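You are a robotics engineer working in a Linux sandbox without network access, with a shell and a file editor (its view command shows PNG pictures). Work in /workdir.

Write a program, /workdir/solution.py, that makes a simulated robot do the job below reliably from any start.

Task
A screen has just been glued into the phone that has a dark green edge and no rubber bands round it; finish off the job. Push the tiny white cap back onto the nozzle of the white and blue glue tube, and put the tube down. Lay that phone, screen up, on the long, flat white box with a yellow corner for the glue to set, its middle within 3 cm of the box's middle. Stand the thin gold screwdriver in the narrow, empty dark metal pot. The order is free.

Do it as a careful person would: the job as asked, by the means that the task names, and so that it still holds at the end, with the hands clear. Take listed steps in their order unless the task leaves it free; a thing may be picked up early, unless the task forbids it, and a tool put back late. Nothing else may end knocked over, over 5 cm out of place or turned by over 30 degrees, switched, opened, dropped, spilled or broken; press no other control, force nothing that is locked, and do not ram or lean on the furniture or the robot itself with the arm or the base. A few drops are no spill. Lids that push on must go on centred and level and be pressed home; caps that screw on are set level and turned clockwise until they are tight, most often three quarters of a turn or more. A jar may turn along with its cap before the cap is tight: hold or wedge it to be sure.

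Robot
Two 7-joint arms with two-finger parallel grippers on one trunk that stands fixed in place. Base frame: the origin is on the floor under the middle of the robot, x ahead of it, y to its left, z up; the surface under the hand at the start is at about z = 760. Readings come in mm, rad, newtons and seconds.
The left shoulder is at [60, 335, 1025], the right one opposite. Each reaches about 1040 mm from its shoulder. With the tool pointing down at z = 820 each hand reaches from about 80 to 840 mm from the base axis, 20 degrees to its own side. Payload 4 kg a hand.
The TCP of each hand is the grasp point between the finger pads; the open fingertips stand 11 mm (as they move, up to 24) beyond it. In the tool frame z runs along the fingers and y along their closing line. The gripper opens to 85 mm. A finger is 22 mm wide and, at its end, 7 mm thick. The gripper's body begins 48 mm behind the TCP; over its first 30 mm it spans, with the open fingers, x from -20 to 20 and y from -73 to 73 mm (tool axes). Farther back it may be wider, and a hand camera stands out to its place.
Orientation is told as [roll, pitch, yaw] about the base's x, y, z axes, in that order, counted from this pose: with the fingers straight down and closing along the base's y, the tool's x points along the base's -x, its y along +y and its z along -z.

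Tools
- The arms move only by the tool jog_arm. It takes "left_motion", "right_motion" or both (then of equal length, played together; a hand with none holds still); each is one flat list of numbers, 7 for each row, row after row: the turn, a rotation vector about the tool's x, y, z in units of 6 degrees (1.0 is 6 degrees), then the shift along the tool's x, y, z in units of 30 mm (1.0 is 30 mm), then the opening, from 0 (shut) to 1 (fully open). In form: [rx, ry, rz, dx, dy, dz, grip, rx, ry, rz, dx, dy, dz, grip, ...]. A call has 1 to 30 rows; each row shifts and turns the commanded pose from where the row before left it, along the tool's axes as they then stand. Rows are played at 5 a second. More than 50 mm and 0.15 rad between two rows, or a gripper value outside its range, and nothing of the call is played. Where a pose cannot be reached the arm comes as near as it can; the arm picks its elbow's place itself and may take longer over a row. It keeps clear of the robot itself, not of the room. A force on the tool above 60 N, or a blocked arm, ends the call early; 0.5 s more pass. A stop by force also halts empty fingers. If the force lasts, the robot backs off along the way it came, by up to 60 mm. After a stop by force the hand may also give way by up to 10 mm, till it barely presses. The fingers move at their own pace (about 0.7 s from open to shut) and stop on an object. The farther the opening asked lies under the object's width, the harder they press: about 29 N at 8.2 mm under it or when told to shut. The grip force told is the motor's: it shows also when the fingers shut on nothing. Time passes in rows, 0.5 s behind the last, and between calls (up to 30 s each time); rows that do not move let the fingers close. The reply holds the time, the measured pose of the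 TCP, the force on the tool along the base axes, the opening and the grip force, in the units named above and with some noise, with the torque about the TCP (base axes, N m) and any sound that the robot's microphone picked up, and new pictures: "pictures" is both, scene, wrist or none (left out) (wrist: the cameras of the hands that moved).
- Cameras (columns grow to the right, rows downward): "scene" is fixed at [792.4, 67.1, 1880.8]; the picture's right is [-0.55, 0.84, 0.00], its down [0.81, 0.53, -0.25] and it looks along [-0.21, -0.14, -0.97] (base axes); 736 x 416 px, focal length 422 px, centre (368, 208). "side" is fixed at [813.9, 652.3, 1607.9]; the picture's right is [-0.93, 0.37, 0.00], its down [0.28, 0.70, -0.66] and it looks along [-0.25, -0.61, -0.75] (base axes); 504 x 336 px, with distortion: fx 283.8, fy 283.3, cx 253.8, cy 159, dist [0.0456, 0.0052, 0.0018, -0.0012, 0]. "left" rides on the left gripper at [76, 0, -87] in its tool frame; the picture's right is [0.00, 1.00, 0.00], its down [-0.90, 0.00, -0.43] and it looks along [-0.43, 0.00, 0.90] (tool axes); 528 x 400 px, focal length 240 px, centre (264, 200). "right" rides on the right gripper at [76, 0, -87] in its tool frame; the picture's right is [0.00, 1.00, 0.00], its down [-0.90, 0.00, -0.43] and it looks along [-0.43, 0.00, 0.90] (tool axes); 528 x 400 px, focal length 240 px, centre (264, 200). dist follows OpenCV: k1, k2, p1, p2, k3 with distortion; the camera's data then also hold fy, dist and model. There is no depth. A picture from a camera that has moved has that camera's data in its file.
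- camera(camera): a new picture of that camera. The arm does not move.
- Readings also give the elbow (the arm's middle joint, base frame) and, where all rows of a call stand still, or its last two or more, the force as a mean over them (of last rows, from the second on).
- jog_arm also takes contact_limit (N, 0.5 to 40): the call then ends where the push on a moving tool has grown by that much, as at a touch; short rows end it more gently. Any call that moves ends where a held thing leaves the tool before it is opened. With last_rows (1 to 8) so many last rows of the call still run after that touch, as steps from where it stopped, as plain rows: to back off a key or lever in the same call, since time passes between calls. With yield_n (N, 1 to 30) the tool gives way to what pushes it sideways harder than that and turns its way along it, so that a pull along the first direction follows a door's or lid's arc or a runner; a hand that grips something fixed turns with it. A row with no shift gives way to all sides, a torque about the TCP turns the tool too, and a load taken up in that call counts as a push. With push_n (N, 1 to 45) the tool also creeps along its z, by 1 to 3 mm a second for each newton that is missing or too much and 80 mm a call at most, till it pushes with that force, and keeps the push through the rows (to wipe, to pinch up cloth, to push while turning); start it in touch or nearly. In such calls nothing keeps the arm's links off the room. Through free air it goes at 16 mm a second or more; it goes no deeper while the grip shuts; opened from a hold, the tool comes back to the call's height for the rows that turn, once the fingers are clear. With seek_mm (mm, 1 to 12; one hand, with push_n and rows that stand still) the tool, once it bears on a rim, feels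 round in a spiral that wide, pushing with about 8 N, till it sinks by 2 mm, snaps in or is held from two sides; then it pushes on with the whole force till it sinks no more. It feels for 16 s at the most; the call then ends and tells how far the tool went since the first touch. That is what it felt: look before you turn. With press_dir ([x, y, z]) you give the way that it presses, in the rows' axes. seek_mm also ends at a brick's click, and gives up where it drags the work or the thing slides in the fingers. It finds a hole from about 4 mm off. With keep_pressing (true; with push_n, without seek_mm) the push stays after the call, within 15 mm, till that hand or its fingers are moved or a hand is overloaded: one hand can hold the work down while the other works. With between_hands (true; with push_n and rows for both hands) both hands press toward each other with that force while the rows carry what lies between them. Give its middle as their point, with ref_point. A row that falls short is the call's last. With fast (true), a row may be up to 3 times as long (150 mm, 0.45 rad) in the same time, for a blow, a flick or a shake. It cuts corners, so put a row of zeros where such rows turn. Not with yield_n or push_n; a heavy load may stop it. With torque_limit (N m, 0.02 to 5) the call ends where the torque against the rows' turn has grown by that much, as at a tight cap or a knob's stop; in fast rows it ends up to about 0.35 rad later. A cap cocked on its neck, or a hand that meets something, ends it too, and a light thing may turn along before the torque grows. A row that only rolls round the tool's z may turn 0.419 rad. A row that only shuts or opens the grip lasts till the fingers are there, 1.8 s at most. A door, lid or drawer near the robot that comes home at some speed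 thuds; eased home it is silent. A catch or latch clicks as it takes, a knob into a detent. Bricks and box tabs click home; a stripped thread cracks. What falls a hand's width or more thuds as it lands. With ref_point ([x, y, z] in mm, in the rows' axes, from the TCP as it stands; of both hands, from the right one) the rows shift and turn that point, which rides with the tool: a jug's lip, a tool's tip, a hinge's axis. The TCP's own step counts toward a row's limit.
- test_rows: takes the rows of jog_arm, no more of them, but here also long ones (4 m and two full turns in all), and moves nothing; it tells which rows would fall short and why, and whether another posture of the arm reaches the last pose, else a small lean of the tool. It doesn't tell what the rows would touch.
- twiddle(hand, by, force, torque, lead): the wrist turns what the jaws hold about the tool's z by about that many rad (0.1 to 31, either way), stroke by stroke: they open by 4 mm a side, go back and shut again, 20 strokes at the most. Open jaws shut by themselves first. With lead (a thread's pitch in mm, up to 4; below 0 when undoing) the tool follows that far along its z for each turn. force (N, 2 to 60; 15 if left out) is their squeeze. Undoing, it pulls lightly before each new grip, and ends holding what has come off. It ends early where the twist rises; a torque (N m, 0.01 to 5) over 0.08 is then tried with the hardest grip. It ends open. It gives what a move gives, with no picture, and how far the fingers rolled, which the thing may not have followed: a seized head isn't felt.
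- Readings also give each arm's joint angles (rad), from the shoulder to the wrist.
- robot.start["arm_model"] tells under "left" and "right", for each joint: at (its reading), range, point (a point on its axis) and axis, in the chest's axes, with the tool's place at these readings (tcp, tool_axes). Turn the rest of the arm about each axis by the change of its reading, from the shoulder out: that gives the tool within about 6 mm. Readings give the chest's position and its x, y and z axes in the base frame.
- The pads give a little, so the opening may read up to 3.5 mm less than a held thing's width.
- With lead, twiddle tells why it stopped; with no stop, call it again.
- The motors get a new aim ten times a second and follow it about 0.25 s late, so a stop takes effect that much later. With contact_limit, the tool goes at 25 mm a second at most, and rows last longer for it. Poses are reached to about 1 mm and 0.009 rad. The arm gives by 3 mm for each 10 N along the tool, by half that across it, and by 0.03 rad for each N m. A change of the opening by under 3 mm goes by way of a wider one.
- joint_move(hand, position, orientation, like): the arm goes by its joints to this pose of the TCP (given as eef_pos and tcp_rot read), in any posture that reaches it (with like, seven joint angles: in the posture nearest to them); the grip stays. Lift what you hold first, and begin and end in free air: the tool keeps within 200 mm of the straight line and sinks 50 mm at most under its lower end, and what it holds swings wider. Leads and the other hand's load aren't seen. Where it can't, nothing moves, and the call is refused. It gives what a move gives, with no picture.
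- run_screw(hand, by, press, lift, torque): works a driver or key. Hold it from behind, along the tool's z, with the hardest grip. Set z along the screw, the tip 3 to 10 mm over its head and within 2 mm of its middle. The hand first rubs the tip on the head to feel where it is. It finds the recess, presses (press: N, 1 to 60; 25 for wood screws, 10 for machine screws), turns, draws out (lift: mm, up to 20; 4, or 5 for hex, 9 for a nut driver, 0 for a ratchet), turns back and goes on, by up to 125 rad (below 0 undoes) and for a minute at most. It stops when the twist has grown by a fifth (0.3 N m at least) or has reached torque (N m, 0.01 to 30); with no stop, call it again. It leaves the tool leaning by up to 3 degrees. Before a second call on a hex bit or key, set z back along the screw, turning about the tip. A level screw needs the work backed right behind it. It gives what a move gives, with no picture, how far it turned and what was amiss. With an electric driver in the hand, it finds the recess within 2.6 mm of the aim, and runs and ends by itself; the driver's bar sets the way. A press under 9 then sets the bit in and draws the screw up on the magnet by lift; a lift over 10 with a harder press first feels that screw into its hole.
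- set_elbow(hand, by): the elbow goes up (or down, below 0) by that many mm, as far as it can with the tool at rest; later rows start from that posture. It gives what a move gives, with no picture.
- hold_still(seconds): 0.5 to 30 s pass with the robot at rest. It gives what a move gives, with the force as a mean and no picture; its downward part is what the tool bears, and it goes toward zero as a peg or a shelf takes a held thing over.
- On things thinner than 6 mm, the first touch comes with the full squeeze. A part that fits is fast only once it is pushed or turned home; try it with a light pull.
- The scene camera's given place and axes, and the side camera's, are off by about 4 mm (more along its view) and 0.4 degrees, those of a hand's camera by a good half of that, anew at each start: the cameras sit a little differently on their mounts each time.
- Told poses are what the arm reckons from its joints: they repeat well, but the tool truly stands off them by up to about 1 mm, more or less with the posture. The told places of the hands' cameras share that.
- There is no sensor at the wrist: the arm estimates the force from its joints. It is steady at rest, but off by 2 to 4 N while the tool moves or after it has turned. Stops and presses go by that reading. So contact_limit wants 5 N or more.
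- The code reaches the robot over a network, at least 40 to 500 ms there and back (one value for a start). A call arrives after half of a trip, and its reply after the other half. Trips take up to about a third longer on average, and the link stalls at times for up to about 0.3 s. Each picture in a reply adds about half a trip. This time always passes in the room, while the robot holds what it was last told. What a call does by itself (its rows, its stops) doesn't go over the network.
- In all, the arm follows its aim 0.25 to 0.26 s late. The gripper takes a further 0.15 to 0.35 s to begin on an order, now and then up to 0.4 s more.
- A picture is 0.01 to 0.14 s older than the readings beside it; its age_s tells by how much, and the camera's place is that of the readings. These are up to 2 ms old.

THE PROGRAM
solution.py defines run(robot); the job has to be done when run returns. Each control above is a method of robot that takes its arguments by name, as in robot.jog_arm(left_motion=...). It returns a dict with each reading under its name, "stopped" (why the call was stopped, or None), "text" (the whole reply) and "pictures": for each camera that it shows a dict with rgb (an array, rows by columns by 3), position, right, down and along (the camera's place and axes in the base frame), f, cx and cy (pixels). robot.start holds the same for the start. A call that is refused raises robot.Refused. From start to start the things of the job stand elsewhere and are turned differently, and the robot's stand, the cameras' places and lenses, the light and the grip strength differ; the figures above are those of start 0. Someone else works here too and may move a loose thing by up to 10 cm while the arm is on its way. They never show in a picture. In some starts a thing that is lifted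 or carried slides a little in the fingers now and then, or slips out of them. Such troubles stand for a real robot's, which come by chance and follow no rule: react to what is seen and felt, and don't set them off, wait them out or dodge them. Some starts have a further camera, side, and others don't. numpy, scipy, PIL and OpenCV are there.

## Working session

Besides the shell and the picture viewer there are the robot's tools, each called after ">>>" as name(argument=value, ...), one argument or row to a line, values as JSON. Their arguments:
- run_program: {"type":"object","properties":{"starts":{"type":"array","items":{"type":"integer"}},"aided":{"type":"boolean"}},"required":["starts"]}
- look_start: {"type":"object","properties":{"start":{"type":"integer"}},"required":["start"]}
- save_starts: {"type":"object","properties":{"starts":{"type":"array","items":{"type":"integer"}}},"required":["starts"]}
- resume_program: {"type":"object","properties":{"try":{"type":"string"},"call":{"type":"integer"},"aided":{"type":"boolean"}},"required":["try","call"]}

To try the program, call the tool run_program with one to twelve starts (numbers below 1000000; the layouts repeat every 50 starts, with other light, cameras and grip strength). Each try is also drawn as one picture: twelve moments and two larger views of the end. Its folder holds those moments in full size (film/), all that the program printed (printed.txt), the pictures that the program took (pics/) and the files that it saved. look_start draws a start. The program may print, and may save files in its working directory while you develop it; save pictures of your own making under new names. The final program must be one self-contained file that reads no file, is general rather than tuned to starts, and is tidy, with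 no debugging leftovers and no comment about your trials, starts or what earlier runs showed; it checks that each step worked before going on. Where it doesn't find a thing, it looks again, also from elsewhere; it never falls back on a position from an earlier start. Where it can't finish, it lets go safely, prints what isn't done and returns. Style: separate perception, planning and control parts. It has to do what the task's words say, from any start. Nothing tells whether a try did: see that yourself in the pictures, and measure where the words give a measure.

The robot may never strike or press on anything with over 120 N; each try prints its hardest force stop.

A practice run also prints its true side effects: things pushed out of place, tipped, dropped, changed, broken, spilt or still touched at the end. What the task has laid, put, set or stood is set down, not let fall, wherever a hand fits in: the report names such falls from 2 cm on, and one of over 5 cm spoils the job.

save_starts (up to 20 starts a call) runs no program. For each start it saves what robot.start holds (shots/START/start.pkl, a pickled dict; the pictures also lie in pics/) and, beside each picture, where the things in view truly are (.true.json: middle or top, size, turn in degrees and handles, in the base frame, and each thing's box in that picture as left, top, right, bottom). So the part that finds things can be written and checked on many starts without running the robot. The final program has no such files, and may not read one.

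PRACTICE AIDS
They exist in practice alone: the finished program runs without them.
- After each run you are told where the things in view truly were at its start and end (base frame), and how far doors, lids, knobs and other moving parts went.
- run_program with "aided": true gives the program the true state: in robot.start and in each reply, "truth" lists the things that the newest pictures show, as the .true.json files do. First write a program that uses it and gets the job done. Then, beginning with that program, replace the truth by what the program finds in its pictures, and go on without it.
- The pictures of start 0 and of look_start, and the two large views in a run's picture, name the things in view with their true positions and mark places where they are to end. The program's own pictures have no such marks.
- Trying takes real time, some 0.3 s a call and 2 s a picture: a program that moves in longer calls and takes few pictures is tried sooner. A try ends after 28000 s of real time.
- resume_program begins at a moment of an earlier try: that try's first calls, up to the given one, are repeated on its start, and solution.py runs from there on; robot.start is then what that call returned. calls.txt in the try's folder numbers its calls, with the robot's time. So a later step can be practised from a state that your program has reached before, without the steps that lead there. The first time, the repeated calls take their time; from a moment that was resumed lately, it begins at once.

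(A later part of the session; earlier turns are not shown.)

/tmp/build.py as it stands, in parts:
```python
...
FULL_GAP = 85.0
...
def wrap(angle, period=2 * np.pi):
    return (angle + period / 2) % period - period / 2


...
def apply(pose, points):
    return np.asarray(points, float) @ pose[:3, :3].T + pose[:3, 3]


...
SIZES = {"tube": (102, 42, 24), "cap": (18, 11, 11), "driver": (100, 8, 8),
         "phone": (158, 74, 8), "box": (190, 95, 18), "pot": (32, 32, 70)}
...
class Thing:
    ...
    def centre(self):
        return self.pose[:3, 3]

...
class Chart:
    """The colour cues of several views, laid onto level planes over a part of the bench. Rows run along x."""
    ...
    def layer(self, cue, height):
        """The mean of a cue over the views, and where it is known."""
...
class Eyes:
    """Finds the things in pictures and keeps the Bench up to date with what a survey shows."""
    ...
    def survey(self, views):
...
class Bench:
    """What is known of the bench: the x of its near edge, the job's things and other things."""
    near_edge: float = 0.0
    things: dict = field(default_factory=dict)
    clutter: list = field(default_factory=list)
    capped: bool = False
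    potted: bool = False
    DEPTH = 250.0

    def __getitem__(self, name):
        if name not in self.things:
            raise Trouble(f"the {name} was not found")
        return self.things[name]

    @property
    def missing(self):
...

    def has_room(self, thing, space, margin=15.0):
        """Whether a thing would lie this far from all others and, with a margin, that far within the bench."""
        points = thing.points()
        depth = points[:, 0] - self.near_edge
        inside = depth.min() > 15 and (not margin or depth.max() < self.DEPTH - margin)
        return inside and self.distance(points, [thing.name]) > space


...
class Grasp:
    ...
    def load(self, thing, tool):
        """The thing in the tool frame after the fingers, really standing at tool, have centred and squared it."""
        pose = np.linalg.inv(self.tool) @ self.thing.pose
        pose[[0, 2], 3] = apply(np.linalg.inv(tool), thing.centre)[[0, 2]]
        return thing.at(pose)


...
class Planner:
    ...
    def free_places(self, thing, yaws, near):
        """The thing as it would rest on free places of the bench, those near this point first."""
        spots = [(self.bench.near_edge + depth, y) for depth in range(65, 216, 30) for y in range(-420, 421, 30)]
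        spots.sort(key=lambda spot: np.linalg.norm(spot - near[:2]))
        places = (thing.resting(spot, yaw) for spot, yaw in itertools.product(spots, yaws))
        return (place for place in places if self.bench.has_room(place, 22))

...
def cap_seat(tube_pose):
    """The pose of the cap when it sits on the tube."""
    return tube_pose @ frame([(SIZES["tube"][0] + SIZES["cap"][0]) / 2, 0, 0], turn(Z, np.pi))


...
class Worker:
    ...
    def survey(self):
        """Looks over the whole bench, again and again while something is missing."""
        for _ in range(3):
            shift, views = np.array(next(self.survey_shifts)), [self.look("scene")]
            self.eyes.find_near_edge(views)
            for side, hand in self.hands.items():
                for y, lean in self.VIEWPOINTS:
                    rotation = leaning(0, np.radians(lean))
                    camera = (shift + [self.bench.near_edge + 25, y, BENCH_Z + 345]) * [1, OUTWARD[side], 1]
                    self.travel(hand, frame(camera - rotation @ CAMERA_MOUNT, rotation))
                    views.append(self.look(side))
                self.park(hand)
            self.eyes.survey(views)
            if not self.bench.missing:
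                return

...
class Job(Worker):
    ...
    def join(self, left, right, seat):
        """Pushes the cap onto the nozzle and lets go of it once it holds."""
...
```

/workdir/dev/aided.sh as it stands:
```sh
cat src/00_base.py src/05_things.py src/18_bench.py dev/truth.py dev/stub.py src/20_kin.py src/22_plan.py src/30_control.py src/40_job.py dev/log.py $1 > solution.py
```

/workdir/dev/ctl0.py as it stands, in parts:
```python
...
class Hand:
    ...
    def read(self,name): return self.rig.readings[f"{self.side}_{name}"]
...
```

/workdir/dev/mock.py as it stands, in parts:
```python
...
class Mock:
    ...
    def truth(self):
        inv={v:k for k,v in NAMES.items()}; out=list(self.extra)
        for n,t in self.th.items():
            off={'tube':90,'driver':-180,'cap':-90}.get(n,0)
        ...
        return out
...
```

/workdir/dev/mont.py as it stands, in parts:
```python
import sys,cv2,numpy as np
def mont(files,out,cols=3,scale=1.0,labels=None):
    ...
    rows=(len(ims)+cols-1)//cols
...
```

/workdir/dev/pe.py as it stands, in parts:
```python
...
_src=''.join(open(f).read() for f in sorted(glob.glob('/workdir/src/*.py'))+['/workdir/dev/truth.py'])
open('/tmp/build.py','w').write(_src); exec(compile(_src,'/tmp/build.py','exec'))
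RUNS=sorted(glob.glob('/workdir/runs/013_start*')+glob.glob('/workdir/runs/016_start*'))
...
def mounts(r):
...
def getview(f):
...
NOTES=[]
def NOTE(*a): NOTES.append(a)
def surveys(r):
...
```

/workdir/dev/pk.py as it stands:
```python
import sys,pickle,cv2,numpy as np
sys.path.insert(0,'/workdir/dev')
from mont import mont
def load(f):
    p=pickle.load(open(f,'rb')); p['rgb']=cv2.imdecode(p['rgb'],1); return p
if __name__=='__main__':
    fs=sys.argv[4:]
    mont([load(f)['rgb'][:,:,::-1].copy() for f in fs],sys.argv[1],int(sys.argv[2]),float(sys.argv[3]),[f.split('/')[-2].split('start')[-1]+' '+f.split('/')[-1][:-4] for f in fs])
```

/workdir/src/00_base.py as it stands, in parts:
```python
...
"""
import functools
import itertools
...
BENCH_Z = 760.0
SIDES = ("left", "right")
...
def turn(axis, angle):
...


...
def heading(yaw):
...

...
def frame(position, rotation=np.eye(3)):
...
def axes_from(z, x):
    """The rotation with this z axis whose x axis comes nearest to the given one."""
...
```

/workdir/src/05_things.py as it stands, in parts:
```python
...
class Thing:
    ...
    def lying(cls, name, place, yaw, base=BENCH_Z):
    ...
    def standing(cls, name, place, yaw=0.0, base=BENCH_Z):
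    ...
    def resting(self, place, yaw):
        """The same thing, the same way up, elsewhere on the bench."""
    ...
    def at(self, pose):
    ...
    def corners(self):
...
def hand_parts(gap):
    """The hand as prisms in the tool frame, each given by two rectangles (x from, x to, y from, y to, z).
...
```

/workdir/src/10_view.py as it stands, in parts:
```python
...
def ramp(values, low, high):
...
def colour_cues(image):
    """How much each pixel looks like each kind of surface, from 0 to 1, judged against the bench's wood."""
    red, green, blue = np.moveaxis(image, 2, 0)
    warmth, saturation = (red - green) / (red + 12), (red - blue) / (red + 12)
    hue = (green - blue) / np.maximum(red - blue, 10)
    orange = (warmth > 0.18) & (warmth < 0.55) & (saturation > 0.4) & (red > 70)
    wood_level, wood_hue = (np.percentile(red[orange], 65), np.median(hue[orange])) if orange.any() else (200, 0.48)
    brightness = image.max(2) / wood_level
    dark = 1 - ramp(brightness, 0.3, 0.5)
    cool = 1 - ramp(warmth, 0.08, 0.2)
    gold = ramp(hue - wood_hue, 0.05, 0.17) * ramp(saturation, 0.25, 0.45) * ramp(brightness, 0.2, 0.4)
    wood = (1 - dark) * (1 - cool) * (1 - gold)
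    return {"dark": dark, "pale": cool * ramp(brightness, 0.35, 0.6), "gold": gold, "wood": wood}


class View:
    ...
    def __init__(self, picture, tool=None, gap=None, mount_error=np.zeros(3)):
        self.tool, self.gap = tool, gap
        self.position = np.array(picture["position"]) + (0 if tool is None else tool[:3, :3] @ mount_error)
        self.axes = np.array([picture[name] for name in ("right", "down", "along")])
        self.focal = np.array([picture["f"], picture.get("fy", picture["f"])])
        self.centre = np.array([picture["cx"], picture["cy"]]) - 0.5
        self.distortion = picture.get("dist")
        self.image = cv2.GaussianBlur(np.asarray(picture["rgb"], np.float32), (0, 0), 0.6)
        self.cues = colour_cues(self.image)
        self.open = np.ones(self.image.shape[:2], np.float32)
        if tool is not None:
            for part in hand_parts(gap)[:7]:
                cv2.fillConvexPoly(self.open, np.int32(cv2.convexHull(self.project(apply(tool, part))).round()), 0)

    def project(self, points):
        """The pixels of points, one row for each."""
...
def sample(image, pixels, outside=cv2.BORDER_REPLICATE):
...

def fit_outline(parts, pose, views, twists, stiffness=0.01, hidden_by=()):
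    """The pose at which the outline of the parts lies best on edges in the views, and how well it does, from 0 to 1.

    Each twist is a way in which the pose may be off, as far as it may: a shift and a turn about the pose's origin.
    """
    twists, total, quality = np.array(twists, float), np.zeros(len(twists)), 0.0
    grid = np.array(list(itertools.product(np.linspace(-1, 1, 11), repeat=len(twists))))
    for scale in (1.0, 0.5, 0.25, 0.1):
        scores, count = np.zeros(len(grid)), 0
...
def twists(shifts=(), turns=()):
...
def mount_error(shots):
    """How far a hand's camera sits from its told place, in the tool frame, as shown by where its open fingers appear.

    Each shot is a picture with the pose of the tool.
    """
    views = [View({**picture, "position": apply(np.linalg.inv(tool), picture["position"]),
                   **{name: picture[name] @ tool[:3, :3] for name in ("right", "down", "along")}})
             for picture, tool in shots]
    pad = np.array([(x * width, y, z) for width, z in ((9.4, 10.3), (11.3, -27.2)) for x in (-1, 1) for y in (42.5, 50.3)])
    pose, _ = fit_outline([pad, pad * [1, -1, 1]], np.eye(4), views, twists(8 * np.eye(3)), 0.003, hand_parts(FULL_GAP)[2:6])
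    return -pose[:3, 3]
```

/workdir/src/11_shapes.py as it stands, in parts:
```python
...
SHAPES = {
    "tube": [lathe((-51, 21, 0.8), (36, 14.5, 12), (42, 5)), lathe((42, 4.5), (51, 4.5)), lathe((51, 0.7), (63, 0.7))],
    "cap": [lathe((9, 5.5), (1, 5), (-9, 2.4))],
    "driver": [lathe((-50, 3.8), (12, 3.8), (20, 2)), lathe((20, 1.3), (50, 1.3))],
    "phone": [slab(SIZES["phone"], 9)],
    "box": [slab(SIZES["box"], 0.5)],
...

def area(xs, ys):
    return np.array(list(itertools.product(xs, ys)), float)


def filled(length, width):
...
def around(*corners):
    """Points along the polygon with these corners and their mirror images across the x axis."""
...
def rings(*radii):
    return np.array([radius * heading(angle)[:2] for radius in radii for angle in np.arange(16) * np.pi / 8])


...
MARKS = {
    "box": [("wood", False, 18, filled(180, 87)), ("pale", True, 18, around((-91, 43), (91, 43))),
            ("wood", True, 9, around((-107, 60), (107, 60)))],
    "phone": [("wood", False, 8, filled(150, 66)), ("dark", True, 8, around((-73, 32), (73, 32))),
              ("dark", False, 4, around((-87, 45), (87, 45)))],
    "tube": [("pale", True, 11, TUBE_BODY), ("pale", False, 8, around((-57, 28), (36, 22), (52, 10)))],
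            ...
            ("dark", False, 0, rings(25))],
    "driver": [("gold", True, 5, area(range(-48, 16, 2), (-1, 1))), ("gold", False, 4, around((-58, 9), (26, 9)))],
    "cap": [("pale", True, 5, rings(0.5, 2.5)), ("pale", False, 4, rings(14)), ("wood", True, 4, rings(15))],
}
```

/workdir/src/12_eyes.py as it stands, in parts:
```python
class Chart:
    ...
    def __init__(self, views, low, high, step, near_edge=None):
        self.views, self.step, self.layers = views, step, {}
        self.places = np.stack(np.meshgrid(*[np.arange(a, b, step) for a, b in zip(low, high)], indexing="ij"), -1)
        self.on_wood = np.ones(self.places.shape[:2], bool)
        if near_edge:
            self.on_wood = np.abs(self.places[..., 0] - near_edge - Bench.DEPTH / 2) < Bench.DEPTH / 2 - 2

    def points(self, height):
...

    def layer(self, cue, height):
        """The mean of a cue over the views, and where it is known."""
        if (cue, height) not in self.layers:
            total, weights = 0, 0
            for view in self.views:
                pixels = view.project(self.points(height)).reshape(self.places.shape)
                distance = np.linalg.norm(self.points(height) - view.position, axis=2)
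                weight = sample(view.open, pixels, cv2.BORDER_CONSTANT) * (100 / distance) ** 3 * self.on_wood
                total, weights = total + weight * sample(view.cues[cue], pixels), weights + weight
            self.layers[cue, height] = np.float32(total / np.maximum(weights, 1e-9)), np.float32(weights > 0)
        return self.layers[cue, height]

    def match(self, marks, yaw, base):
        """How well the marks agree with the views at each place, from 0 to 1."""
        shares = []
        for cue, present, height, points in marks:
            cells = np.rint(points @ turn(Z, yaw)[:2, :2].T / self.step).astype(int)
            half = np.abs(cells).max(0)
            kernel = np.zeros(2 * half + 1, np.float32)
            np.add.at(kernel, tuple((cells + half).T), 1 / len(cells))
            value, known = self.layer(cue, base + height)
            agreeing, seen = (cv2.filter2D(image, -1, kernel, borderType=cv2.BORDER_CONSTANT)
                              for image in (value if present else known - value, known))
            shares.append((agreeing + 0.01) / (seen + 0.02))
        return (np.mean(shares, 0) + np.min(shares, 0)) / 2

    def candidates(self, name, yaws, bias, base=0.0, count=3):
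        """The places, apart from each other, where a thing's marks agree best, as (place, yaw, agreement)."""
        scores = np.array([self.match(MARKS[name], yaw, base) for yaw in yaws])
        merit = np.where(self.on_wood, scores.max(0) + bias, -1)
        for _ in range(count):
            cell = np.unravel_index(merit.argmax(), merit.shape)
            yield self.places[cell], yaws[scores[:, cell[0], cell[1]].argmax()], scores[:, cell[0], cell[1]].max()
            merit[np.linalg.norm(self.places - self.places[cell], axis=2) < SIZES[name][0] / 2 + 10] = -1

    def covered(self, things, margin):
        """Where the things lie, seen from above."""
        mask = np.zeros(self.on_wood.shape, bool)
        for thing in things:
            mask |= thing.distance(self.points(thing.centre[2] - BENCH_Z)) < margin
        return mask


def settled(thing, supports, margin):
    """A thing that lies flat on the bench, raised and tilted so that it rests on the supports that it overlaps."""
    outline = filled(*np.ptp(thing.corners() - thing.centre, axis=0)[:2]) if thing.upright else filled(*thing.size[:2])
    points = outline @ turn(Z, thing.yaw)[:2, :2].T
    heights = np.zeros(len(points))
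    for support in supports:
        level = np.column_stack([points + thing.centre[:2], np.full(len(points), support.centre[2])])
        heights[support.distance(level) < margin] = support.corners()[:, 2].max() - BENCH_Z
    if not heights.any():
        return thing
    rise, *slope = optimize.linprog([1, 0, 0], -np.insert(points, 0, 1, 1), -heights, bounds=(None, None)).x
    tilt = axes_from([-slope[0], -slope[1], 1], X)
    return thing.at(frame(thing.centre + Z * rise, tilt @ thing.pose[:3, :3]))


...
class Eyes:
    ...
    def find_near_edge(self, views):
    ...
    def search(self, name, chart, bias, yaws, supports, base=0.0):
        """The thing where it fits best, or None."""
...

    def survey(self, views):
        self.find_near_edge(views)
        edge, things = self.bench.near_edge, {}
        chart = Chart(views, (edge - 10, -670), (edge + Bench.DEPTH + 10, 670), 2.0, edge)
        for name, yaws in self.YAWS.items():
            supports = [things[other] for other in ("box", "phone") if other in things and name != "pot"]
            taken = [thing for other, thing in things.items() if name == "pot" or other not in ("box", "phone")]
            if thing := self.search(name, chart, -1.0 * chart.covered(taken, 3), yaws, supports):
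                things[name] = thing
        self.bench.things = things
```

```bash
cd /workdir && sed -i 's/DEPTH = 250.0/DEPTH = 272.0/; s/margin=15.0/margin=28.0/; s/depth.min() > 15/depth.min() > 22/' src/18_bench.py && sed -i 's/self.bench.near_edge + 25, y/self.bench.near_edge + 40, y/' src/40_job.py && sed -i 's/range(65, 216, 30)/range(70, 221, 30)/' src/22_plan.py && cat > dev/ts.py <<'E'
"""survey test: python3 dev/ts.py first|all part nparts"""
exec(open('/workdir/dev/pe.py').read())
cv2.setNumThreads(1)
mode,part,n=sys.argv[1],int(sys.argv[2]),int(sys.argv[3])
S=[s for r in RUNS for s in (surveys(r)[:1] if mode=='first' else surveys(r)[1:])]
res=[]
for fs in S[part::n]:
    vs=[getview(f) for f in fs]; eyes=Eyes(Bench()); NOTES.clear(); t0=time.time(); eyes.survey(vs[1:])
    res.append(dict(name=vs[0].name,things={k:t.pose for k,t in eyes.bench.things.items()},truth={k:t.pose for k,t in vs[-1].truth.items()},raw=vs[-1].p['truth'],
        notes=[(a,t.pose,g,q) for a,t,g,q in NOTES],edge=eyes.bench.near_edge-vs[1].p['near_edge'],dt=time.time()-t0,capped=eyes.bench.capped,potted=eyes.bench.potted,clutter=[(c.pose,c.size) for c in eyes.bench.clutter]))
pickle.dump(res,open(f'/tmp/ts_{mode}_{part}.pkl','wb'))
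E
cat > dev/tsr.py <<'E'
exec(open('/workdir/dev/pe.py').read())
R=[r for f in sorted(glob.glob(f'/tmp/ts_{sys.argv[1]}_*.pkl')) for r in pickle.load(open(f,'rb'))]
print(len(R),'surveys; time',np.mean([r['dt'] for r in R]).round(1),'edge',sorted(set(int(r['edge']) for r in R)))
for n in SIZES:
    E=[];G=[];F=[];bad=[]
    for r in R:
        if n not in r['truth']: continue
        t=Thing(n,r['truth'][n],SIZES[n]); f=r['things'].get(n); f=None if f is None else Thing(n,f,SIZES[n])
        gone=(n=='cap' and (np.linalg.norm(t.centre-cap_seat(r['truth']['tube'])[:3,3])<8 or t.centre[2]>772 or t.centre[2]<700)) or (n=='driver' and t.centre[2]>800)
        near=[(g,q) for a,p,g,q in r['notes'] if a==n and np.linalg.norm(p[:3,3]-t.centre)<8 and not gone]
        far=[(g*g*q,round(float(g),2),round(float(q),2),r['name'][:6],p[:3,3].round().astype(int).tolist()) for a,p,g,q in r['notes'] if a==n and (gone or np.linalg.norm(p[:3,3]-t.centre)>40)]
        if near: G.append(max(near,key=lambda x:x[0]**2*x[1]))
        if far: F.append(max(far))
        if gone:
            if f is not None: bad.append(f"{r['name'][:6]} false {f.centre.round()}")
            if not r['capped' if n=='cap' else 'potted'] and t.centre[2]>700: bad.append(f"{r['name'][:6]} unstowed")
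            continue
        if n in('cap','driver') and r['capped' if n=='cap' else 'potted']: bad.append(f"{r['name'][:6]} STOWED")
        if f is None: bad.append(f"{r['name'][:6]} missed {t.centre.round()}"); continue
        dy=0 if n in('pot','cap') else np.degrees(wrap(f.yaw-t.yaw,np.pi if n in('phone','box') else 2*np.pi)); d=f.centre-t.centre
        if np.linalg.norm(d)>5 or abs(dy)>4 or f.upright!=t.upright: bad.append(f"{r['name'][:6]} {d.round()} {dy:.0f} up{int(f.upright)}{int(t.upright)}")
        else: E.append([*d,dy])
    if E: print(n,len(E),'err',np.mean(E,0).round(1),np.std(E,0).round(1),'true min/med',np.min(G,0).round(2),np.median(G,0).round(2),'false',[x[1:] for x in sorted(F)[-2:]])
    if bad: print('    BAD',len(bad),'; '.join(bad[:10]))
E
cat > dev/ts.sh <<'E'
export OMP_NUM_THREADS=1 OPENBLAS_NUM_THREADS=1; python3 dev/ts.py $1 0 2 & python3 dev/ts.py $1 1 2; wait; python3 dev/tsr.py $1
E
sed -i "s#^open('/tmp/build.py','w').write(_src); exec(compile(_src,'/tmp/build.py','exec'))#open('/tmp/build%d.py'%(os.getpid()%2),'w').write(_src); exec(compile(_src,'/tmp/build%d.py'%(os.getpid()%2),'exec'))#" dev/pe.py
python3 - <<'E'
exec(open('/workdir/dev/pe.py').read())
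for r in RUNS: mounts(r)
E
sh dev/ts.sh first
```

```text
24 surveys; time 6.0 edge [-10, -8, -6]
tube 24 err [ 0.9  0.4  0.  -0.5] [1.2 1.  0.  0.4] true min/med [0.89 0.37] [0.96 0.43] false [(0.86, 0.21, '18/000', [759, -655, 768]), (0.74, 0.31, '23/000', [784, 468, 786])]
    BAD 24 11/000 [  20. -315.   -4.] 0 up01; 15/000 [  21. -297.   -4.] 0 up01; 23/000 [  20. -298.   -4.] 0 up01; 34/000 [  21. -300.   -4.] 0 up01; 5/000_ [  21. -298.   -4.] 0 up01; 8/000_ [  18. -299.   -4.] 0 up01; 10/000 [  21. -298.   -4.] 0 up01; 13/000 [  19. -297.   -4.] 0 up01; 17/000 [  20. -299.   -4.] 0 up01; 19/000 [  22. -299.   -4.] 0 up01
driver 16 err [ 0.6 -0.2  0.   0.4] [0.9 2.2 0.  0.9] true min/med [0.5  0.18] [0.72 0.22] false [(0.84, 0.17, '19/000', [865, -144, 764]), (0.83, 0.19, '23/000', [909, -114, 764])]
    BAD 8 11/000 [4. 6. 0.] -2 up00; 23/000 [11.  1.  0.] 0 up00; 10/000 [-34.  -2.   0.] -4 up00; 19/000 [18.  2.  0.] -0 up00; 20/000 [ -8. -34.   0.] -0 up00; 24/000 [115.  42.   0.] -31 up00; 21/000 [138.  17.   0.] 147 up00; 7/000_ [17. 13.  0.] -1 up00
phone 24 err [ 0.2  0.1  0.  -0. ] [1.  1.  0.  0.1] true min/med [0.78 0.35] [0.98 0.47] false [(0.65, 0.1, '8/000_', [792, 212, 764]), (0.65, 0.11, '7/000_', [789, -105, 764])]
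box 23 err [0.8 0.1 0.  0.2] [1.2 0.7 0.  0.3] true min/med [0.97 0.29] [0.98 0.41] false [(0.68, 0.18, '18/000', [798, 444, 769]), (0.71, 0.21, '4/000_', [845, 391, 769])]
    BAD 1 13/000 [4. 3. 0.] 0 up00
pot 24 err [ 0.6 -0.6  0.   0. ] [1.3 1.  0.  0. ] true min/med [0.76 0.26] [0.87 0.35] false [(0.62, 0.22, '12/000', [620, -377, 795]), (0.64, 0.22, '6/000_', [618, -376, 795])]
```

```bash
cd /workdir && cat > /tmp/t.py <<'E'
exec(open('/workdir/dev/pe.py').read())
rows=[]
for r in ('016_start24','013_start21','016_start20','013_start23'):
    vs=[getview(f) for f in surveys('/workdir/runs/'+r)[0]]; e=vs[1].p['near_edge']-8
    c=Chart(vs[1:],(e-10,-600),(e+282,400),1.5,e)
    g=c.layer('gold',5)[0]; p=c.layer('pale',5)[0]; d=c.layer('dark',5)[0]
    v=vs[4]; im=np.uint8(255*np.dstack([p,np.maximum(g,p),np.maximum(np.maximum(g,p),0.4*d)]))[::-1,::-1]
    g2=np.uint8(255*np.dstack([v.cues['pale'],np.maximum(v.cues['gold'],v.cues['pale']),np.maximum(v.cues['gold'],v.cues['pale'])]))
    h=im.shape[0]; rows.append(np.hstack([im,g2[15:15+h],np.uint8(v.image[15:15+h,:,::-1])]))
cv2.imwrite('/tmp/a4.png',np.vstack(rows))
E
python3 /tmp/t.py
```

```text
(no output)
```

View /tmp/a4.png

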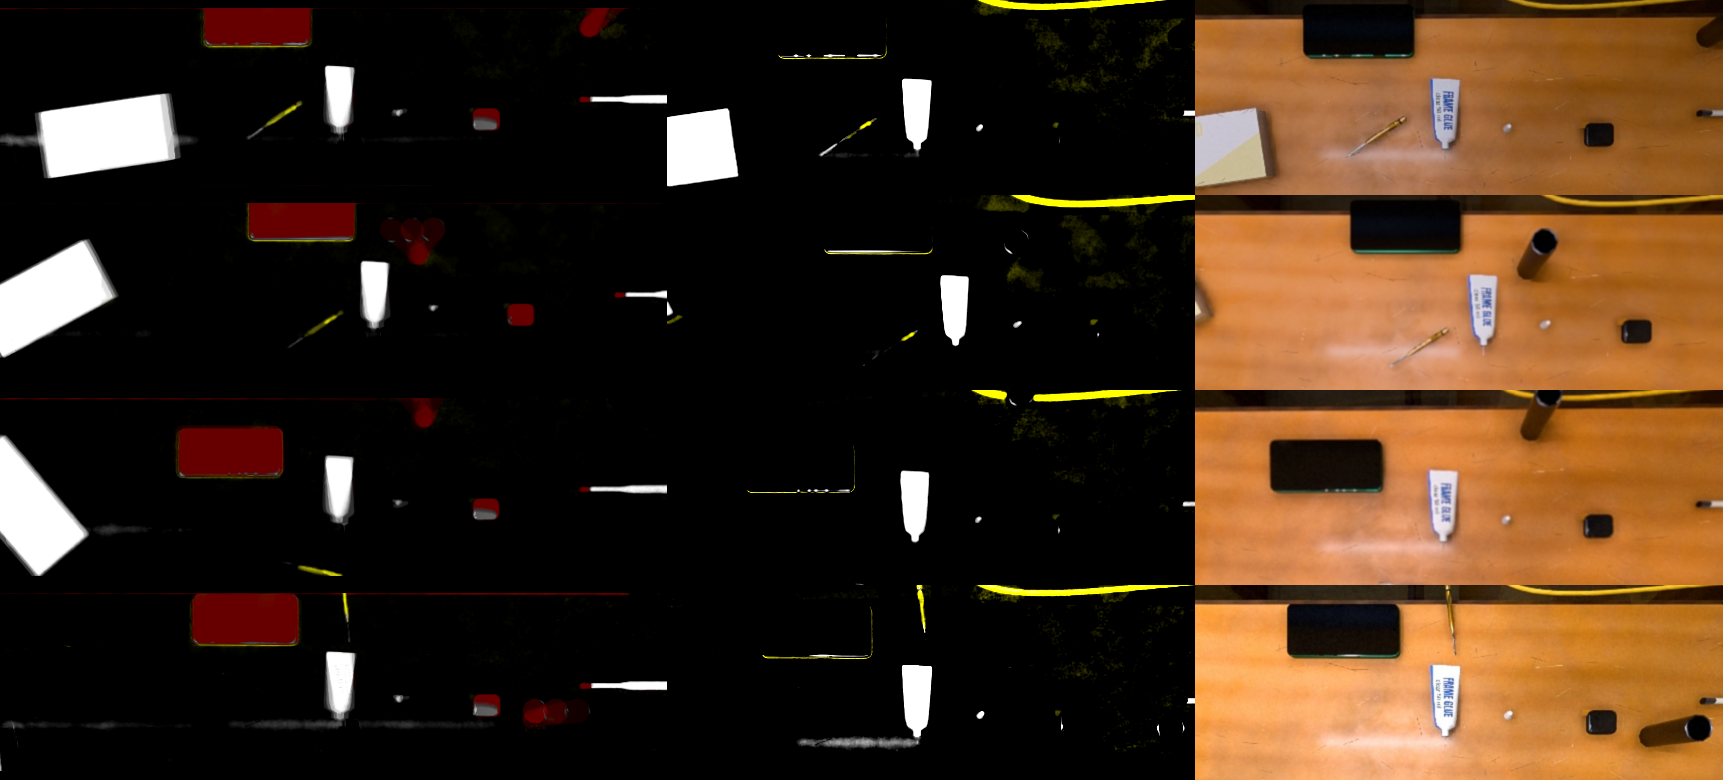

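```bash
cd /workdir && python3 - <<'E'
def sub(f,a,b):
    s=open(f).read(); assert a in s,(f,a); open(f,'w').write(s.replace(a,b))
sub('src/10_view.py','''    return {"dark": dark, "pale": cool * ramp(brightness, 0.35, 0.6), "gold": gold, "wood": wood}''',
'''    spread = np.linalg.norm(cv2.morphologyEx(cv2.blur(image, (2, 2)), cv2.MORPH_GRADIENT, np.ones((3, 3))), axis=2)
    return {"dark": dark, "pale": cool * ramp(brightness, 0.35, 0.6), "gold": gold, "wood": wood,
            "busy": ramp(spread / (cv2.blur(red, (15, 15)) + 30), 0.1, 0.3)}''')
sub('src/10_view.py','stiffness=0.01','stiffness=0.003')
sub('src/10_view.py','twists(8 * np.eye(3)), 0.003, hand_parts(FULL_GAP)[2:6])','twists(8 * np.eye(3)),\n                          hidden_by=hand_parts(FULL_GAP)[2:6])')
sub('src/11_shapes.py','''("gold", False, 4, around((-58, 9), (26, 9)))],''','''("gold", False, 4, around((-58, 9), (26, 9))),
               ("busy", True, 4, np.vstack([area(range(-48, 16, 2), (-3, 3)), area(range(20, 50), (-1, 1))])),
               ("busy", False, 4, around((-58, 11), (20, 11), (24, 8), (58, 8)))],''')
sub('src/11_shapes.py','''[("pale", True, 5, rings(0.5, 2.5)), ("pale", False, 4, rings(14)), ("wood", True, 4, rings(15))]''',
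'''[("pale", True, 5, rings(0.5, 2.5))] * 4 + [("pale", False, 4, arc) for arc in np.split(rings(16), 8)]''')
sub('src/11_shapes.py','np.arange(16) * np.pi / 8])','np.arange(32) * np.pi / 16])')
s=open('src/12_eyes.py').read()
a=s.index('    def layer('); b=s.index('    def match(')
s=s[:a]+'''    def layer(self, cue, height):
        """The mean of a cue over the views, and where it is known. Beyond the wood, only gold means anything."""
        if (cue, height) not in self.layers:
            total, weights = 0, 0
            for view in self.views:
                pixels = view.project(self.points(height)).reshape(self.places.shape)
                distance = np.linalg.norm(self.points(height) - view.position, axis=2)
                weight = sample(view.open, pixels, cv2.BORDER_CONSTANT) * (100 / distance) ** 3
                total, weights = total + weight * sample(view.cues[cue], pixels), weights + weight
            self.layers[cue, height] = total / np.maximum(weights, 1e-9), weights > 0
        value, seen = self.layers[cue, height]
        known = np.float32(seen & ~self.explained & (self.on_wood | (cue == "gold")))
        return np.float32(value) * known, known

'''+s[b:]
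s=s.replace('''        if near_edge:
''','''        self.explained = ~self.on_wood
        if near_edge:
''').replace("merit = np.where(self.on_wood, scores","merit = np.where(self.on_wood & ~self.explained, scores")
a=s.index('    def covered('); b=s.index('def settled(')
s=s[:a]+'''    def distance(self, thing):
        """How far each place is from a thing, seen from above; below 0 within it."""
        outline = cv2.convexHull(np.float32(apply(thing.pose, np.vstack(SHAPES[thing.name][:2]))[:, :2]))
        inside = np.zeros(self.on_wood.shape, np.uint8)
        cv2.fillConvexPoly(inside, np.int32(np.rint((outline - self.places[0, 0]) / self.step)[..., ::-1]), 1)
        return self.step * (cv2.distanceTransform(1 - inside, cv2.DIST_L2, 3) - cv2.distanceTransform(inside, cv2.DIST_L2, 3))

    def explain(self, thing, but_its_top=False):
        """Leaves a known thing out of account from now on."""
        distance = self.distance(thing)
        self.explained |= (np.abs(distance) if but_its_top else distance) < 5


'''+s[b:]
a=s.index('    def survey(')
s=s[:a]+'''    def survey(self, views):
        self.find_near_edge(views)
        edge, things = self.bench.near_edge, {}
        chart = Chart(views, (edge - 50, -670), (edge + Bench.DEPTH + 50, 670), 2.0, edge)
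        for name, yaws in self.YAWS.items():
            supports = [things[other] for other in ("box", "phone") if other in things and name != "pot"]
            bias = -1.0 * (chart.distance(things["phone"]) < 8) if name == "pot" and "phone" in things else 0.0
            if thing := self.search(name, chart, bias, yaws, supports):
                things[name] = thing
                if name != "box":
                    chart.explain(thing, but_its_top=name == "phone")
            if name == "phone" and "box" in things:
                chart.explain(things["box"])
        self.bench.things = things
'''
open('src/12_eyes.py','w').write(s)
E
sh dev/ts.sh first
```

```text
24 surveys; time 6.5 edge [-10, -8, -6]
tube 24 err [ 1.   0.3  0.  -0.4] [1.2 1.  0.  0.4] true min/med [0.89 0.37] [0.96 0.43] false [(0.88, 0.19, '15/000', [811, -656, 768]), (0.86, 0.21, '18/000', [758, -655, 768])]
cap 6 err [0.  0.6 0.  0. ] [0.7 0.7 0.  0. ] true min/med [0.76 0.3 ] [0.85 0.36] false [(0.83, 0.46, '6/000_', [650, -550, 765]), (0.84, 0.46, '23/000', [750, -498, 765])]
    BAD 18 11/000 [  20. -306.   -4.] 0 up01; 23/000 [  20. -298.   -4.] 0 up01; 34/000 [  21. -301.   -4.] 0 up01; 5/000_ [  21. -301.   -4.] 0 up01; 8/000_ [  19. -298.   -4.] 0 up01; 13/000 [  19. -299.   -4.] 0 up01; 17/000 [  20. -299.   -4.] 0 up01; 19/000 [  22. -298.   -4.] 0 up01; 20/000 [  22. -299.   -4.] 0 up01; 24/000 [  22. -298.   -4.] 0 up01
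driver 23 err [ 0.6 -0.2  0.   0.2] [1.1 1.7 0.  1.1] true min/med [0.53 0.18] [0.7  0.23] false [(0.49, 0.26, '11/000', [839, 160, 764]), (0.41, 0.37, '14/000', [838, -310, 764])]
    BAD 1 20/000 [ -7. -32.   0.] -177 up00
phone 24 err [ 0.2  0.1  0.  -0. ] [1.  1.  0.  0.1] true min/med [0.78 0.35] [0.98 0.47] false [(0.63, 0.12, '23/000', [892, -56, 764]), (0.65, 0.11, '7/000_', [790, -106, 764])]
box 23 err [0.8 0.1 0.  0.2] [1.2 0.7 0.  0.3] true min/med [0.97 0.29] [0.98 0.41] false [(0.73, 0.15, '22/000', [819, 252, 769]), (0.71, 0.22, '4/000_', [846, 390, 769])]
    BAD 1 13/000 [4. 3. 0.] 0 up00
pot 24 err [ 0.6 -0.5  0.   0. ] [1.3 1.  0.  0. ] true min/med [0.76 0.26] [0.87 0.35] false [(0.63, 0.22, '21/000', [720, -378, 795]), (0.64, 0.22, '6/000_', [617, -376, 795])]
```

```bash
cd /workdir && python3 - <<'E'
def sub(f,a,b):
    s=open(f).read(); assert a in s,(f,a); open(f,'w').write(s.replace(a,b))
sub('src/00_base.py','import functools','import copy\nimport functools')
sub('src/10_view.py','''                cv2.fillConvexPoly(self.open, np.int32(cv2.convexHull(self.project(apply(tool, part))).round()), 0)
''','''                cv2.fillConvexPoly(self.open, self.silhouette(apply(tool, part)), 0)

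    def silhouette(self, part):
        return np.int32(cv2.convexHull(self.project(part)).round())

    def without(self, things, rims=()):
        """The same view with these things masked, and with the rims of some others."""
        view = copy.copy(self)
        view.open = self.open.copy()
        for thing, filled_in in [(thing, True) for thing in things] + [(thing, False) for thing in rims]:
            for part in shape_of(thing):
                if ((part - self.position) @ self.axes[2]).min() > 5:
                    cv2.polylines(view.open, [self.silhouette(part)], True, 0, 4 if filled_in else 7)
                    if filled_in:
                        cv2.fillConvexPoly(view.open, self.silhouette(part), 0)
        return view
''')
sub('src/11_shapes.py','''def area(''','''def shape_of(thing):
    return [apply(thing.pose, part) for part in SHAPES[thing.name]] if thing.name in SHAPES else [thing.corners()]


def area(''')
sub('src/11_shapes.py','''[("pale", True, 5, rings(0.5, 2.5))] * 4 + [("pale", False, 4, arc) for arc in np.split(rings(16), 8)]''',
'''[("pale", True, 5, rings(0.5, 2.5)), ("pale", False, 4, rings(14))]''')
sub('src/11_shapes.py','np.arange(32) * np.pi / 16])','np.arange(16) * np.pi / 8])')
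E
cat > src/12_eyes.py <<'E'


class Chart:
    """The colour cues of several views, laid onto level planes over a part of the bench. Rows run along x."""

    def __init__(self, views, low, high, step, near_edge=None):
        self.views, self.step, self.layers = views, step, {}
        self.places = np.stack(np.meshgrid(*[np.arange(a, b, step) for a, b in zip(low, high)], indexing="ij"), -1)
        self.on_wood = np.ones(self.places.shape[:2], bool)
        if near_edge:
            self.on_wood = np.abs(self.places[..., 0] - near_edge - Bench.DEPTH / 2) < Bench.DEPTH / 2 - 2

    def layer(self, cue, height):
        """The mean of a cue over the views, and where it is known. Beyond the wood, only gold means anything."""
        if (cue, height) not in self.layers:
            points = np.dstack([self.places, np.full(self.on_wood.shape, BENCH_Z + height)])
            total, weights = 0, 0
            for view in self.views:
                pixels = view.project(points).reshape(self.places.shape)
                weight = (100 / np.linalg.norm(points - view.position, axis=2)) ** 3 * (self.on_wood | (cue == "gold"))
                weight *= sample(view.open, pixels, cv2.BORDER_CONSTANT)
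                total, weights = total + weight * sample(view.cues[cue], pixels), weights + weight
            self.layers[cue, height] = np.float32(total / np.maximum(weights, 1e-9)), np.float32(weights > 0)
        return self.layers[cue, height]

    def match(self, marks, yaw, base):
        """How well the marks agree with the views at each place, from 0 to 1."""
        shares = []
        for cue, present, height, points in marks:
            cells = np.rint(points @ turn(Z, yaw)[:2, :2].T / self.step).astype(int)
            half = np.abs(cells).max(0)
            kernel = np.zeros(2 * half + 1, np.float32)
            np.add.at(kernel, tuple((cells + half).T), 1 / len(cells))
            value, known = self.layer(cue, base + height)
            agreeing, seen = (cv2.filter2D(image, -1, kernel, borderType=cv2.BORDER_CONSTANT)
                              for image in (value if present else known - value, known))
            shares.append((agreeing + (0.0 if present else 0.02)) / (seen + 0.04))
        return (np.mean(shares, 0) + np.min(shares, 0)) / 2

    def candidates(self, name, yaws, base, count=3):
        """The places, apart from each other, where a thing's marks agree best, as (place, yaw, agreement)."""
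        scores = np.array([self.match(MARKS[name], yaw, base) for yaw in yaws])
        best = scores.max(0) * self.on_wood
        for _ in range(count):
            row, column = np.unravel_index(best.argmax(), best.shape)
            yield self.places[row, column], yaws[scores[:, row, column].argmax()], best[row, column]
            best[np.linalg.norm(self.places - self.places[row, column], axis=2) < SIZES[name][0] / 4 + 12] = 0

    def blobs(self, cue, least_length):
        """Boxes round the patches in which a cue is strong."""
        patches = cv2.morphologyEx(np.uint8(self.layer(cue, 5)[0] > 0.75), cv2.MORPH_OPEN, np.ones((2, 2), np.uint8))
        labels, count = ndimage.label(patches)
        for label in range(1, count + 1):
            centre, (length, width), angle = cv2.minAreaRect(np.float32(self.places[labels == label]))
            if max(length, width) > least_length and min(length, width) > 5:
                height = 12 if min(length, width) < 45 else 30
                yield Thing("clutter", frame([*centre, BENCH_Z + height / 2], turn(Z, np.radians(angle))),
                            (length + 5, width + 5, height))


def settled(thing, support, margin):
    """A thing that rests on the bench, raised and tilted as far as it overlaps a support that is grown by a margin."""
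    points = filled(*((2, 2) if thing.name == "cap" else thing.size[:2])) @ turn(Z, thing.yaw)[:2, :2].T
    over = support.distance(np.insert(points + thing.centre[:2], 2, support.centre[2], 1)) < margin
    if not over.any():
        return thing
    heights = over * (support.corners()[:, 2].max() - BENCH_Z)
    rise, *slope = optimize.linprog([1, 0, 0], -np.insert(points, 0, 1, 1), -heights, bounds=(None, None)).x
    tilt = axes_from([-slope[0], -slope[1], 1], X)
    return thing.at(frame(thing.centre + Z * rise, tilt @ thing.pose[:3, :3]))


def refined(thing, views):
    """The thing, slid and turned a little so that its outline fits the views, and how well it then does."""
    reach = float(np.clip(thing.size[0] / 12, 5, 12))
    turns = [] if thing.name == "pot" or thing.upright else [Z * min(0.5, 1.6 * reach / thing.size[0])]
    pose, quality = fit_outline(SHAPES[thing.name], thing.pose, views, twists([X * reach, Y * reach], turns))
    return thing.at(pose), quality


def postures(name, place, yaw):
    """The ways in which a thing may rest on the bench where its marks were found."""
    if name == "cap":
        return [Thing.standing(name, place)] + [Thing.lying(name, place, k * np.pi / 4) for k in range(8)]
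    reversed_by = {"tube": [10], "driver": [34]}.get(name, [])
    return [Thing.lying(name, place, yaw)] + [Thing.lying(name, place - back * heading(yaw)[:2], yaw + np.pi)
                                              for back in reversed_by]


class Eyes:
    """Finds the things in pictures and keeps the Bench up to date with what a survey shows."""

    # The yaws, in degrees, at which each thing is looked for.
    YAWS = {"box": range(0, 180, 5), "phone": range(0, 180, 5), "tube": range(0, 360, 8), "pot": [0],
            "driver": range(0, 360, 4), "cap": [0]}
    # The least agreement of its marks, and the least quality of its outline, at which a thing counts as seen.
    LEAST = {"box": (0.6, 0.2), "phone": (0.6, 0.2), "tube": (0.6, 0.2), "pot": (0.6, 0.15),
             "driver": (0.4, 0.08), "cap": (0.4, 0.15)}
    # What each thing may have come to lie on.
    SUPPORTS = {"phone": "box", "tube": "phone", "driver": "phone", "cap": "phone"}

    def __init__(self, bench):
        self.bench = bench
        self.mount_errors = dict.fromkeys(SIDES, np.zeros(3))

    def find_near_edge(self, views):
        chart = Chart(views, (350, -300), (1100, 300), 2.0)
        wood, known = chart.layer("wood", 0)
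        profile = (2 * wood - known).sum(1) / np.maximum(known.sum(1), 50)
        band = np.ones(15)
        template = np.concatenate([-band, band, np.full(int(Bench.DEPTH / 2) - 2 * len(band), 0.2), band, -band])
        self.bench.near_edge = chart.places[np.correlate(profile, template).argmax() + len(band), 0, 0] - 1

    def search(self, name, chart, yaws, support=None):
        """The thing where it fits best, or None."""
        best, most = None, 0.0
        for place, yaw, agreement in chart.candidates(name, np.radians(yaws), 0):
            for flat in postures(name, place, yaw) if agreement > self.LEAST[name][0] else ():
                fits = [refined(flat, chart.views)]
                if support and (raised := settled(flat, support, 5)).raised:
                    for margin in (2, 0.5):
                        raised = refined(raised, chart.views)[0]
                        raised = settled(flat.resting(raised.centre, raised.yaw), support, margin)
                    fits.append(refined(raised, chart.views))
                for thing, quality in fits:
                    NOTE(name, thing, agreement, quality)
                    if quality > self.LEAST[name][1] and agreement ** 2 * quality > most:
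                        best, most = thing, agreement ** 2 * quality
        return best

    def survey(self, views):
        self.find_near_edge(views)
        bench, things, clutter = self.bench, {}, []

        def chart_of_the_rest(support=None):
            known = [thing for thing in [*things.values(), *clutter] if thing is not support]
            return Chart([view.without(known, [support] if support else []) for view in views],
                         (bench.near_edge - 50, -670), (bench.near_edge + Bench.DEPTH + 50, 670), 2.0, bench.near_edge)

        for name, yaws in self.YAWS.items():
            if name == "cap":
                rest = chart_of_the_rest()
                clutter = [*rest.blobs("pale", 36), *rest.blobs("dark", 16)]
            support = things.get(self.SUPPORTS.get(name))
            if thing := self.search(name, chart_of_the_rest(support), yaws, support):
                things[name] = thing
        bench.things, bench.clutter = things, clutter
E
sh dev/ts.sh first; python3 - <<'E'
import pickle,numpy as np
R=pickle.load(open('/tmp/ts_first_0.pkl','rb'))
for r in R[:12:2]: print(r['name'][:3],[(p[:2,3].round().astype(int).tolist(),np.round(s).astype(int).tolist()) for p,s in r['clutter']])
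E
```

```text
24 surveys; time 6.5 edge [-10, -8, -6]
tube 24 err [ 1.   0.3  0.  -0.4] [1.2 1.  0.  0.4] true min/med [0.89 0.37] [0.96 0.43] false [(0.88, 0.19, '15/000', [811, -656, 768]), (0.86, 0.21, '18/000', [758, -655, 768])]
cap 6 err [0.  0.6 0.  0. ] [0.7 0.7 0.  0. ] true min/med [0.76 0.3 ] [0.85 0.36] false [(0.83, 0.46, '6/000_', [650, -550, 765]), (0.84, 0.46, '23/000', [750, -498, 765])]
    BAD 18 11/000 [  20. -306.   -4.] 0 up01; 23/000 [  20. -298.   -4.] 0 up01; 34/000 [  21. -301.   -4.] 0 up01; 5/000_ [  21. -301.   -4.] 0 up01; 8/000_ [  19. -298.   -4.] 0 up01; 13/000 [  19. -299.   -4.] 0 up01; 17/000 [  20. -299.   -4.] 0 up01; 19/000 [  22. -298.   -4.] 0 up01; 20/000 [  22. -299.   -4.] 0 up01; 24/000 [  22. -298.   -4.] 0 up01
driver 23 err [ 0.6 -0.2  0.   0.2] [1.1 1.7 0.  1.1] true min/med [0.53 0.18] [0.7  0.23] false [(0.49, 0.26, '11/000', [839, 160, 764]), (0.41, 0.37, '14/000', [838, -310, 764])]
    BAD 1 20/000 [ -7. -32.   0.] -177 up00
phone 24 err [ 0.2  0.1  0.  -0. ] [1.  1.  0.  0.1] true min/med [0.78 0.35] [0.98 0.47] false [(0.63, 0.12, '23/000', [892, -56, 764]), (0.65, 0.11, '7/000_', [790, -106, 764])]
box 23 err [0.8 0.1 0.  0.2] [1.2 0.7 0.  0.3] true min/med [0.97 0.29] [0.98 0.41] false [(0.73, 0.15, '22/000', [819, 252, 769]), (0.71, 0.22, '4/000_', [846, 390, 769])]
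    BAD 1 13/000 [4. 3. 0.] 0 up00
pot 24 err [ 0.6 -0.5  0.   0. ] [1.3 1.  0.  0. ] true min/med [0.76 0.26] [0.87 0.35] false [(0.63, 0.22, '21/000', [720, -378, 795]), (0.64, 0.22, '6/000_', [617, -376, 795])]
11/ []
23/ []
5/0 []
10/ []
17/ []
20/ []Traceback (most recent call last):
  File "/workdir/dev/ts.py", line 8, in <module>
    vs=[getview(f) for f in fs]; eyes=Eyes(Bench()); NOTES.clear(); t0=time.time(); eyes.survey(vs[1:])
                                                                                    ~~~~~~~~~~~^^^^^^^^
  File "/tmp/build1.py", line 547, in survey
    if thing := self.search(name, chart_of_the_rest(support), yaws, support):
                ~~~~~~~~~~~^^^^^^^^^^^^^^^^^^^^^^^^^^^^^^^^^^^^^^^^^^^^^^^^^
  File "/tmp/build1.py", line 522, in search
    if support and (raised := settled(flat, support, 5)).raised:
                              ~~~~~~~^^^^^^^^^^^^^^^^^^
  File "/tmp/build1.py", line 470, in settled
    rise, *slope = optimize.linprog([1, 0, 0], -np.insert(points, 0, 1, 1), -heights, bounds=(None, None)).x
    ^^^^^^^^^^^^
TypeError: cannot unpack non-iterable NoneType object
Traceback (most recent call last):
  File "/workdir/dev/ts.py", line 8, in <module>
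    vs=[getview(f) for f in fs]; eyes=Eyes(Bench()); NOTES.clear(); t0=time.time(); eyes.survey(vs[1:])
                                                                                    ~~~~~~~~~~~^^^^^^^^
  File "/tmp/build0.py", line 547, in survey
    if thing := self.search(name, chart_of_the_rest(support), yaws, support):
                ~~~~~~~~~~~^^^^^^^^^^^^^^^^^^^^^^^^^^^^^^^^^^^^^^^^^^^^^^^^^
  File "/tmp/build0.py", line 522, in search
    if support and (raised := settled(flat, support, 5)).raised:
                              ~~~~~~~^^^^^^^^^^^^^^^^^^
  File "/tmp/build0.py", line 470, in settled
    rise, *slope = optimize.linprog([1, 0, 0], -np.insert(points, 0, 1, 1), -heights, bounds=(None, None)).x
    ^^^^^^^^^^^^
TypeError: cannot unpack non-iterable NoneType object
```

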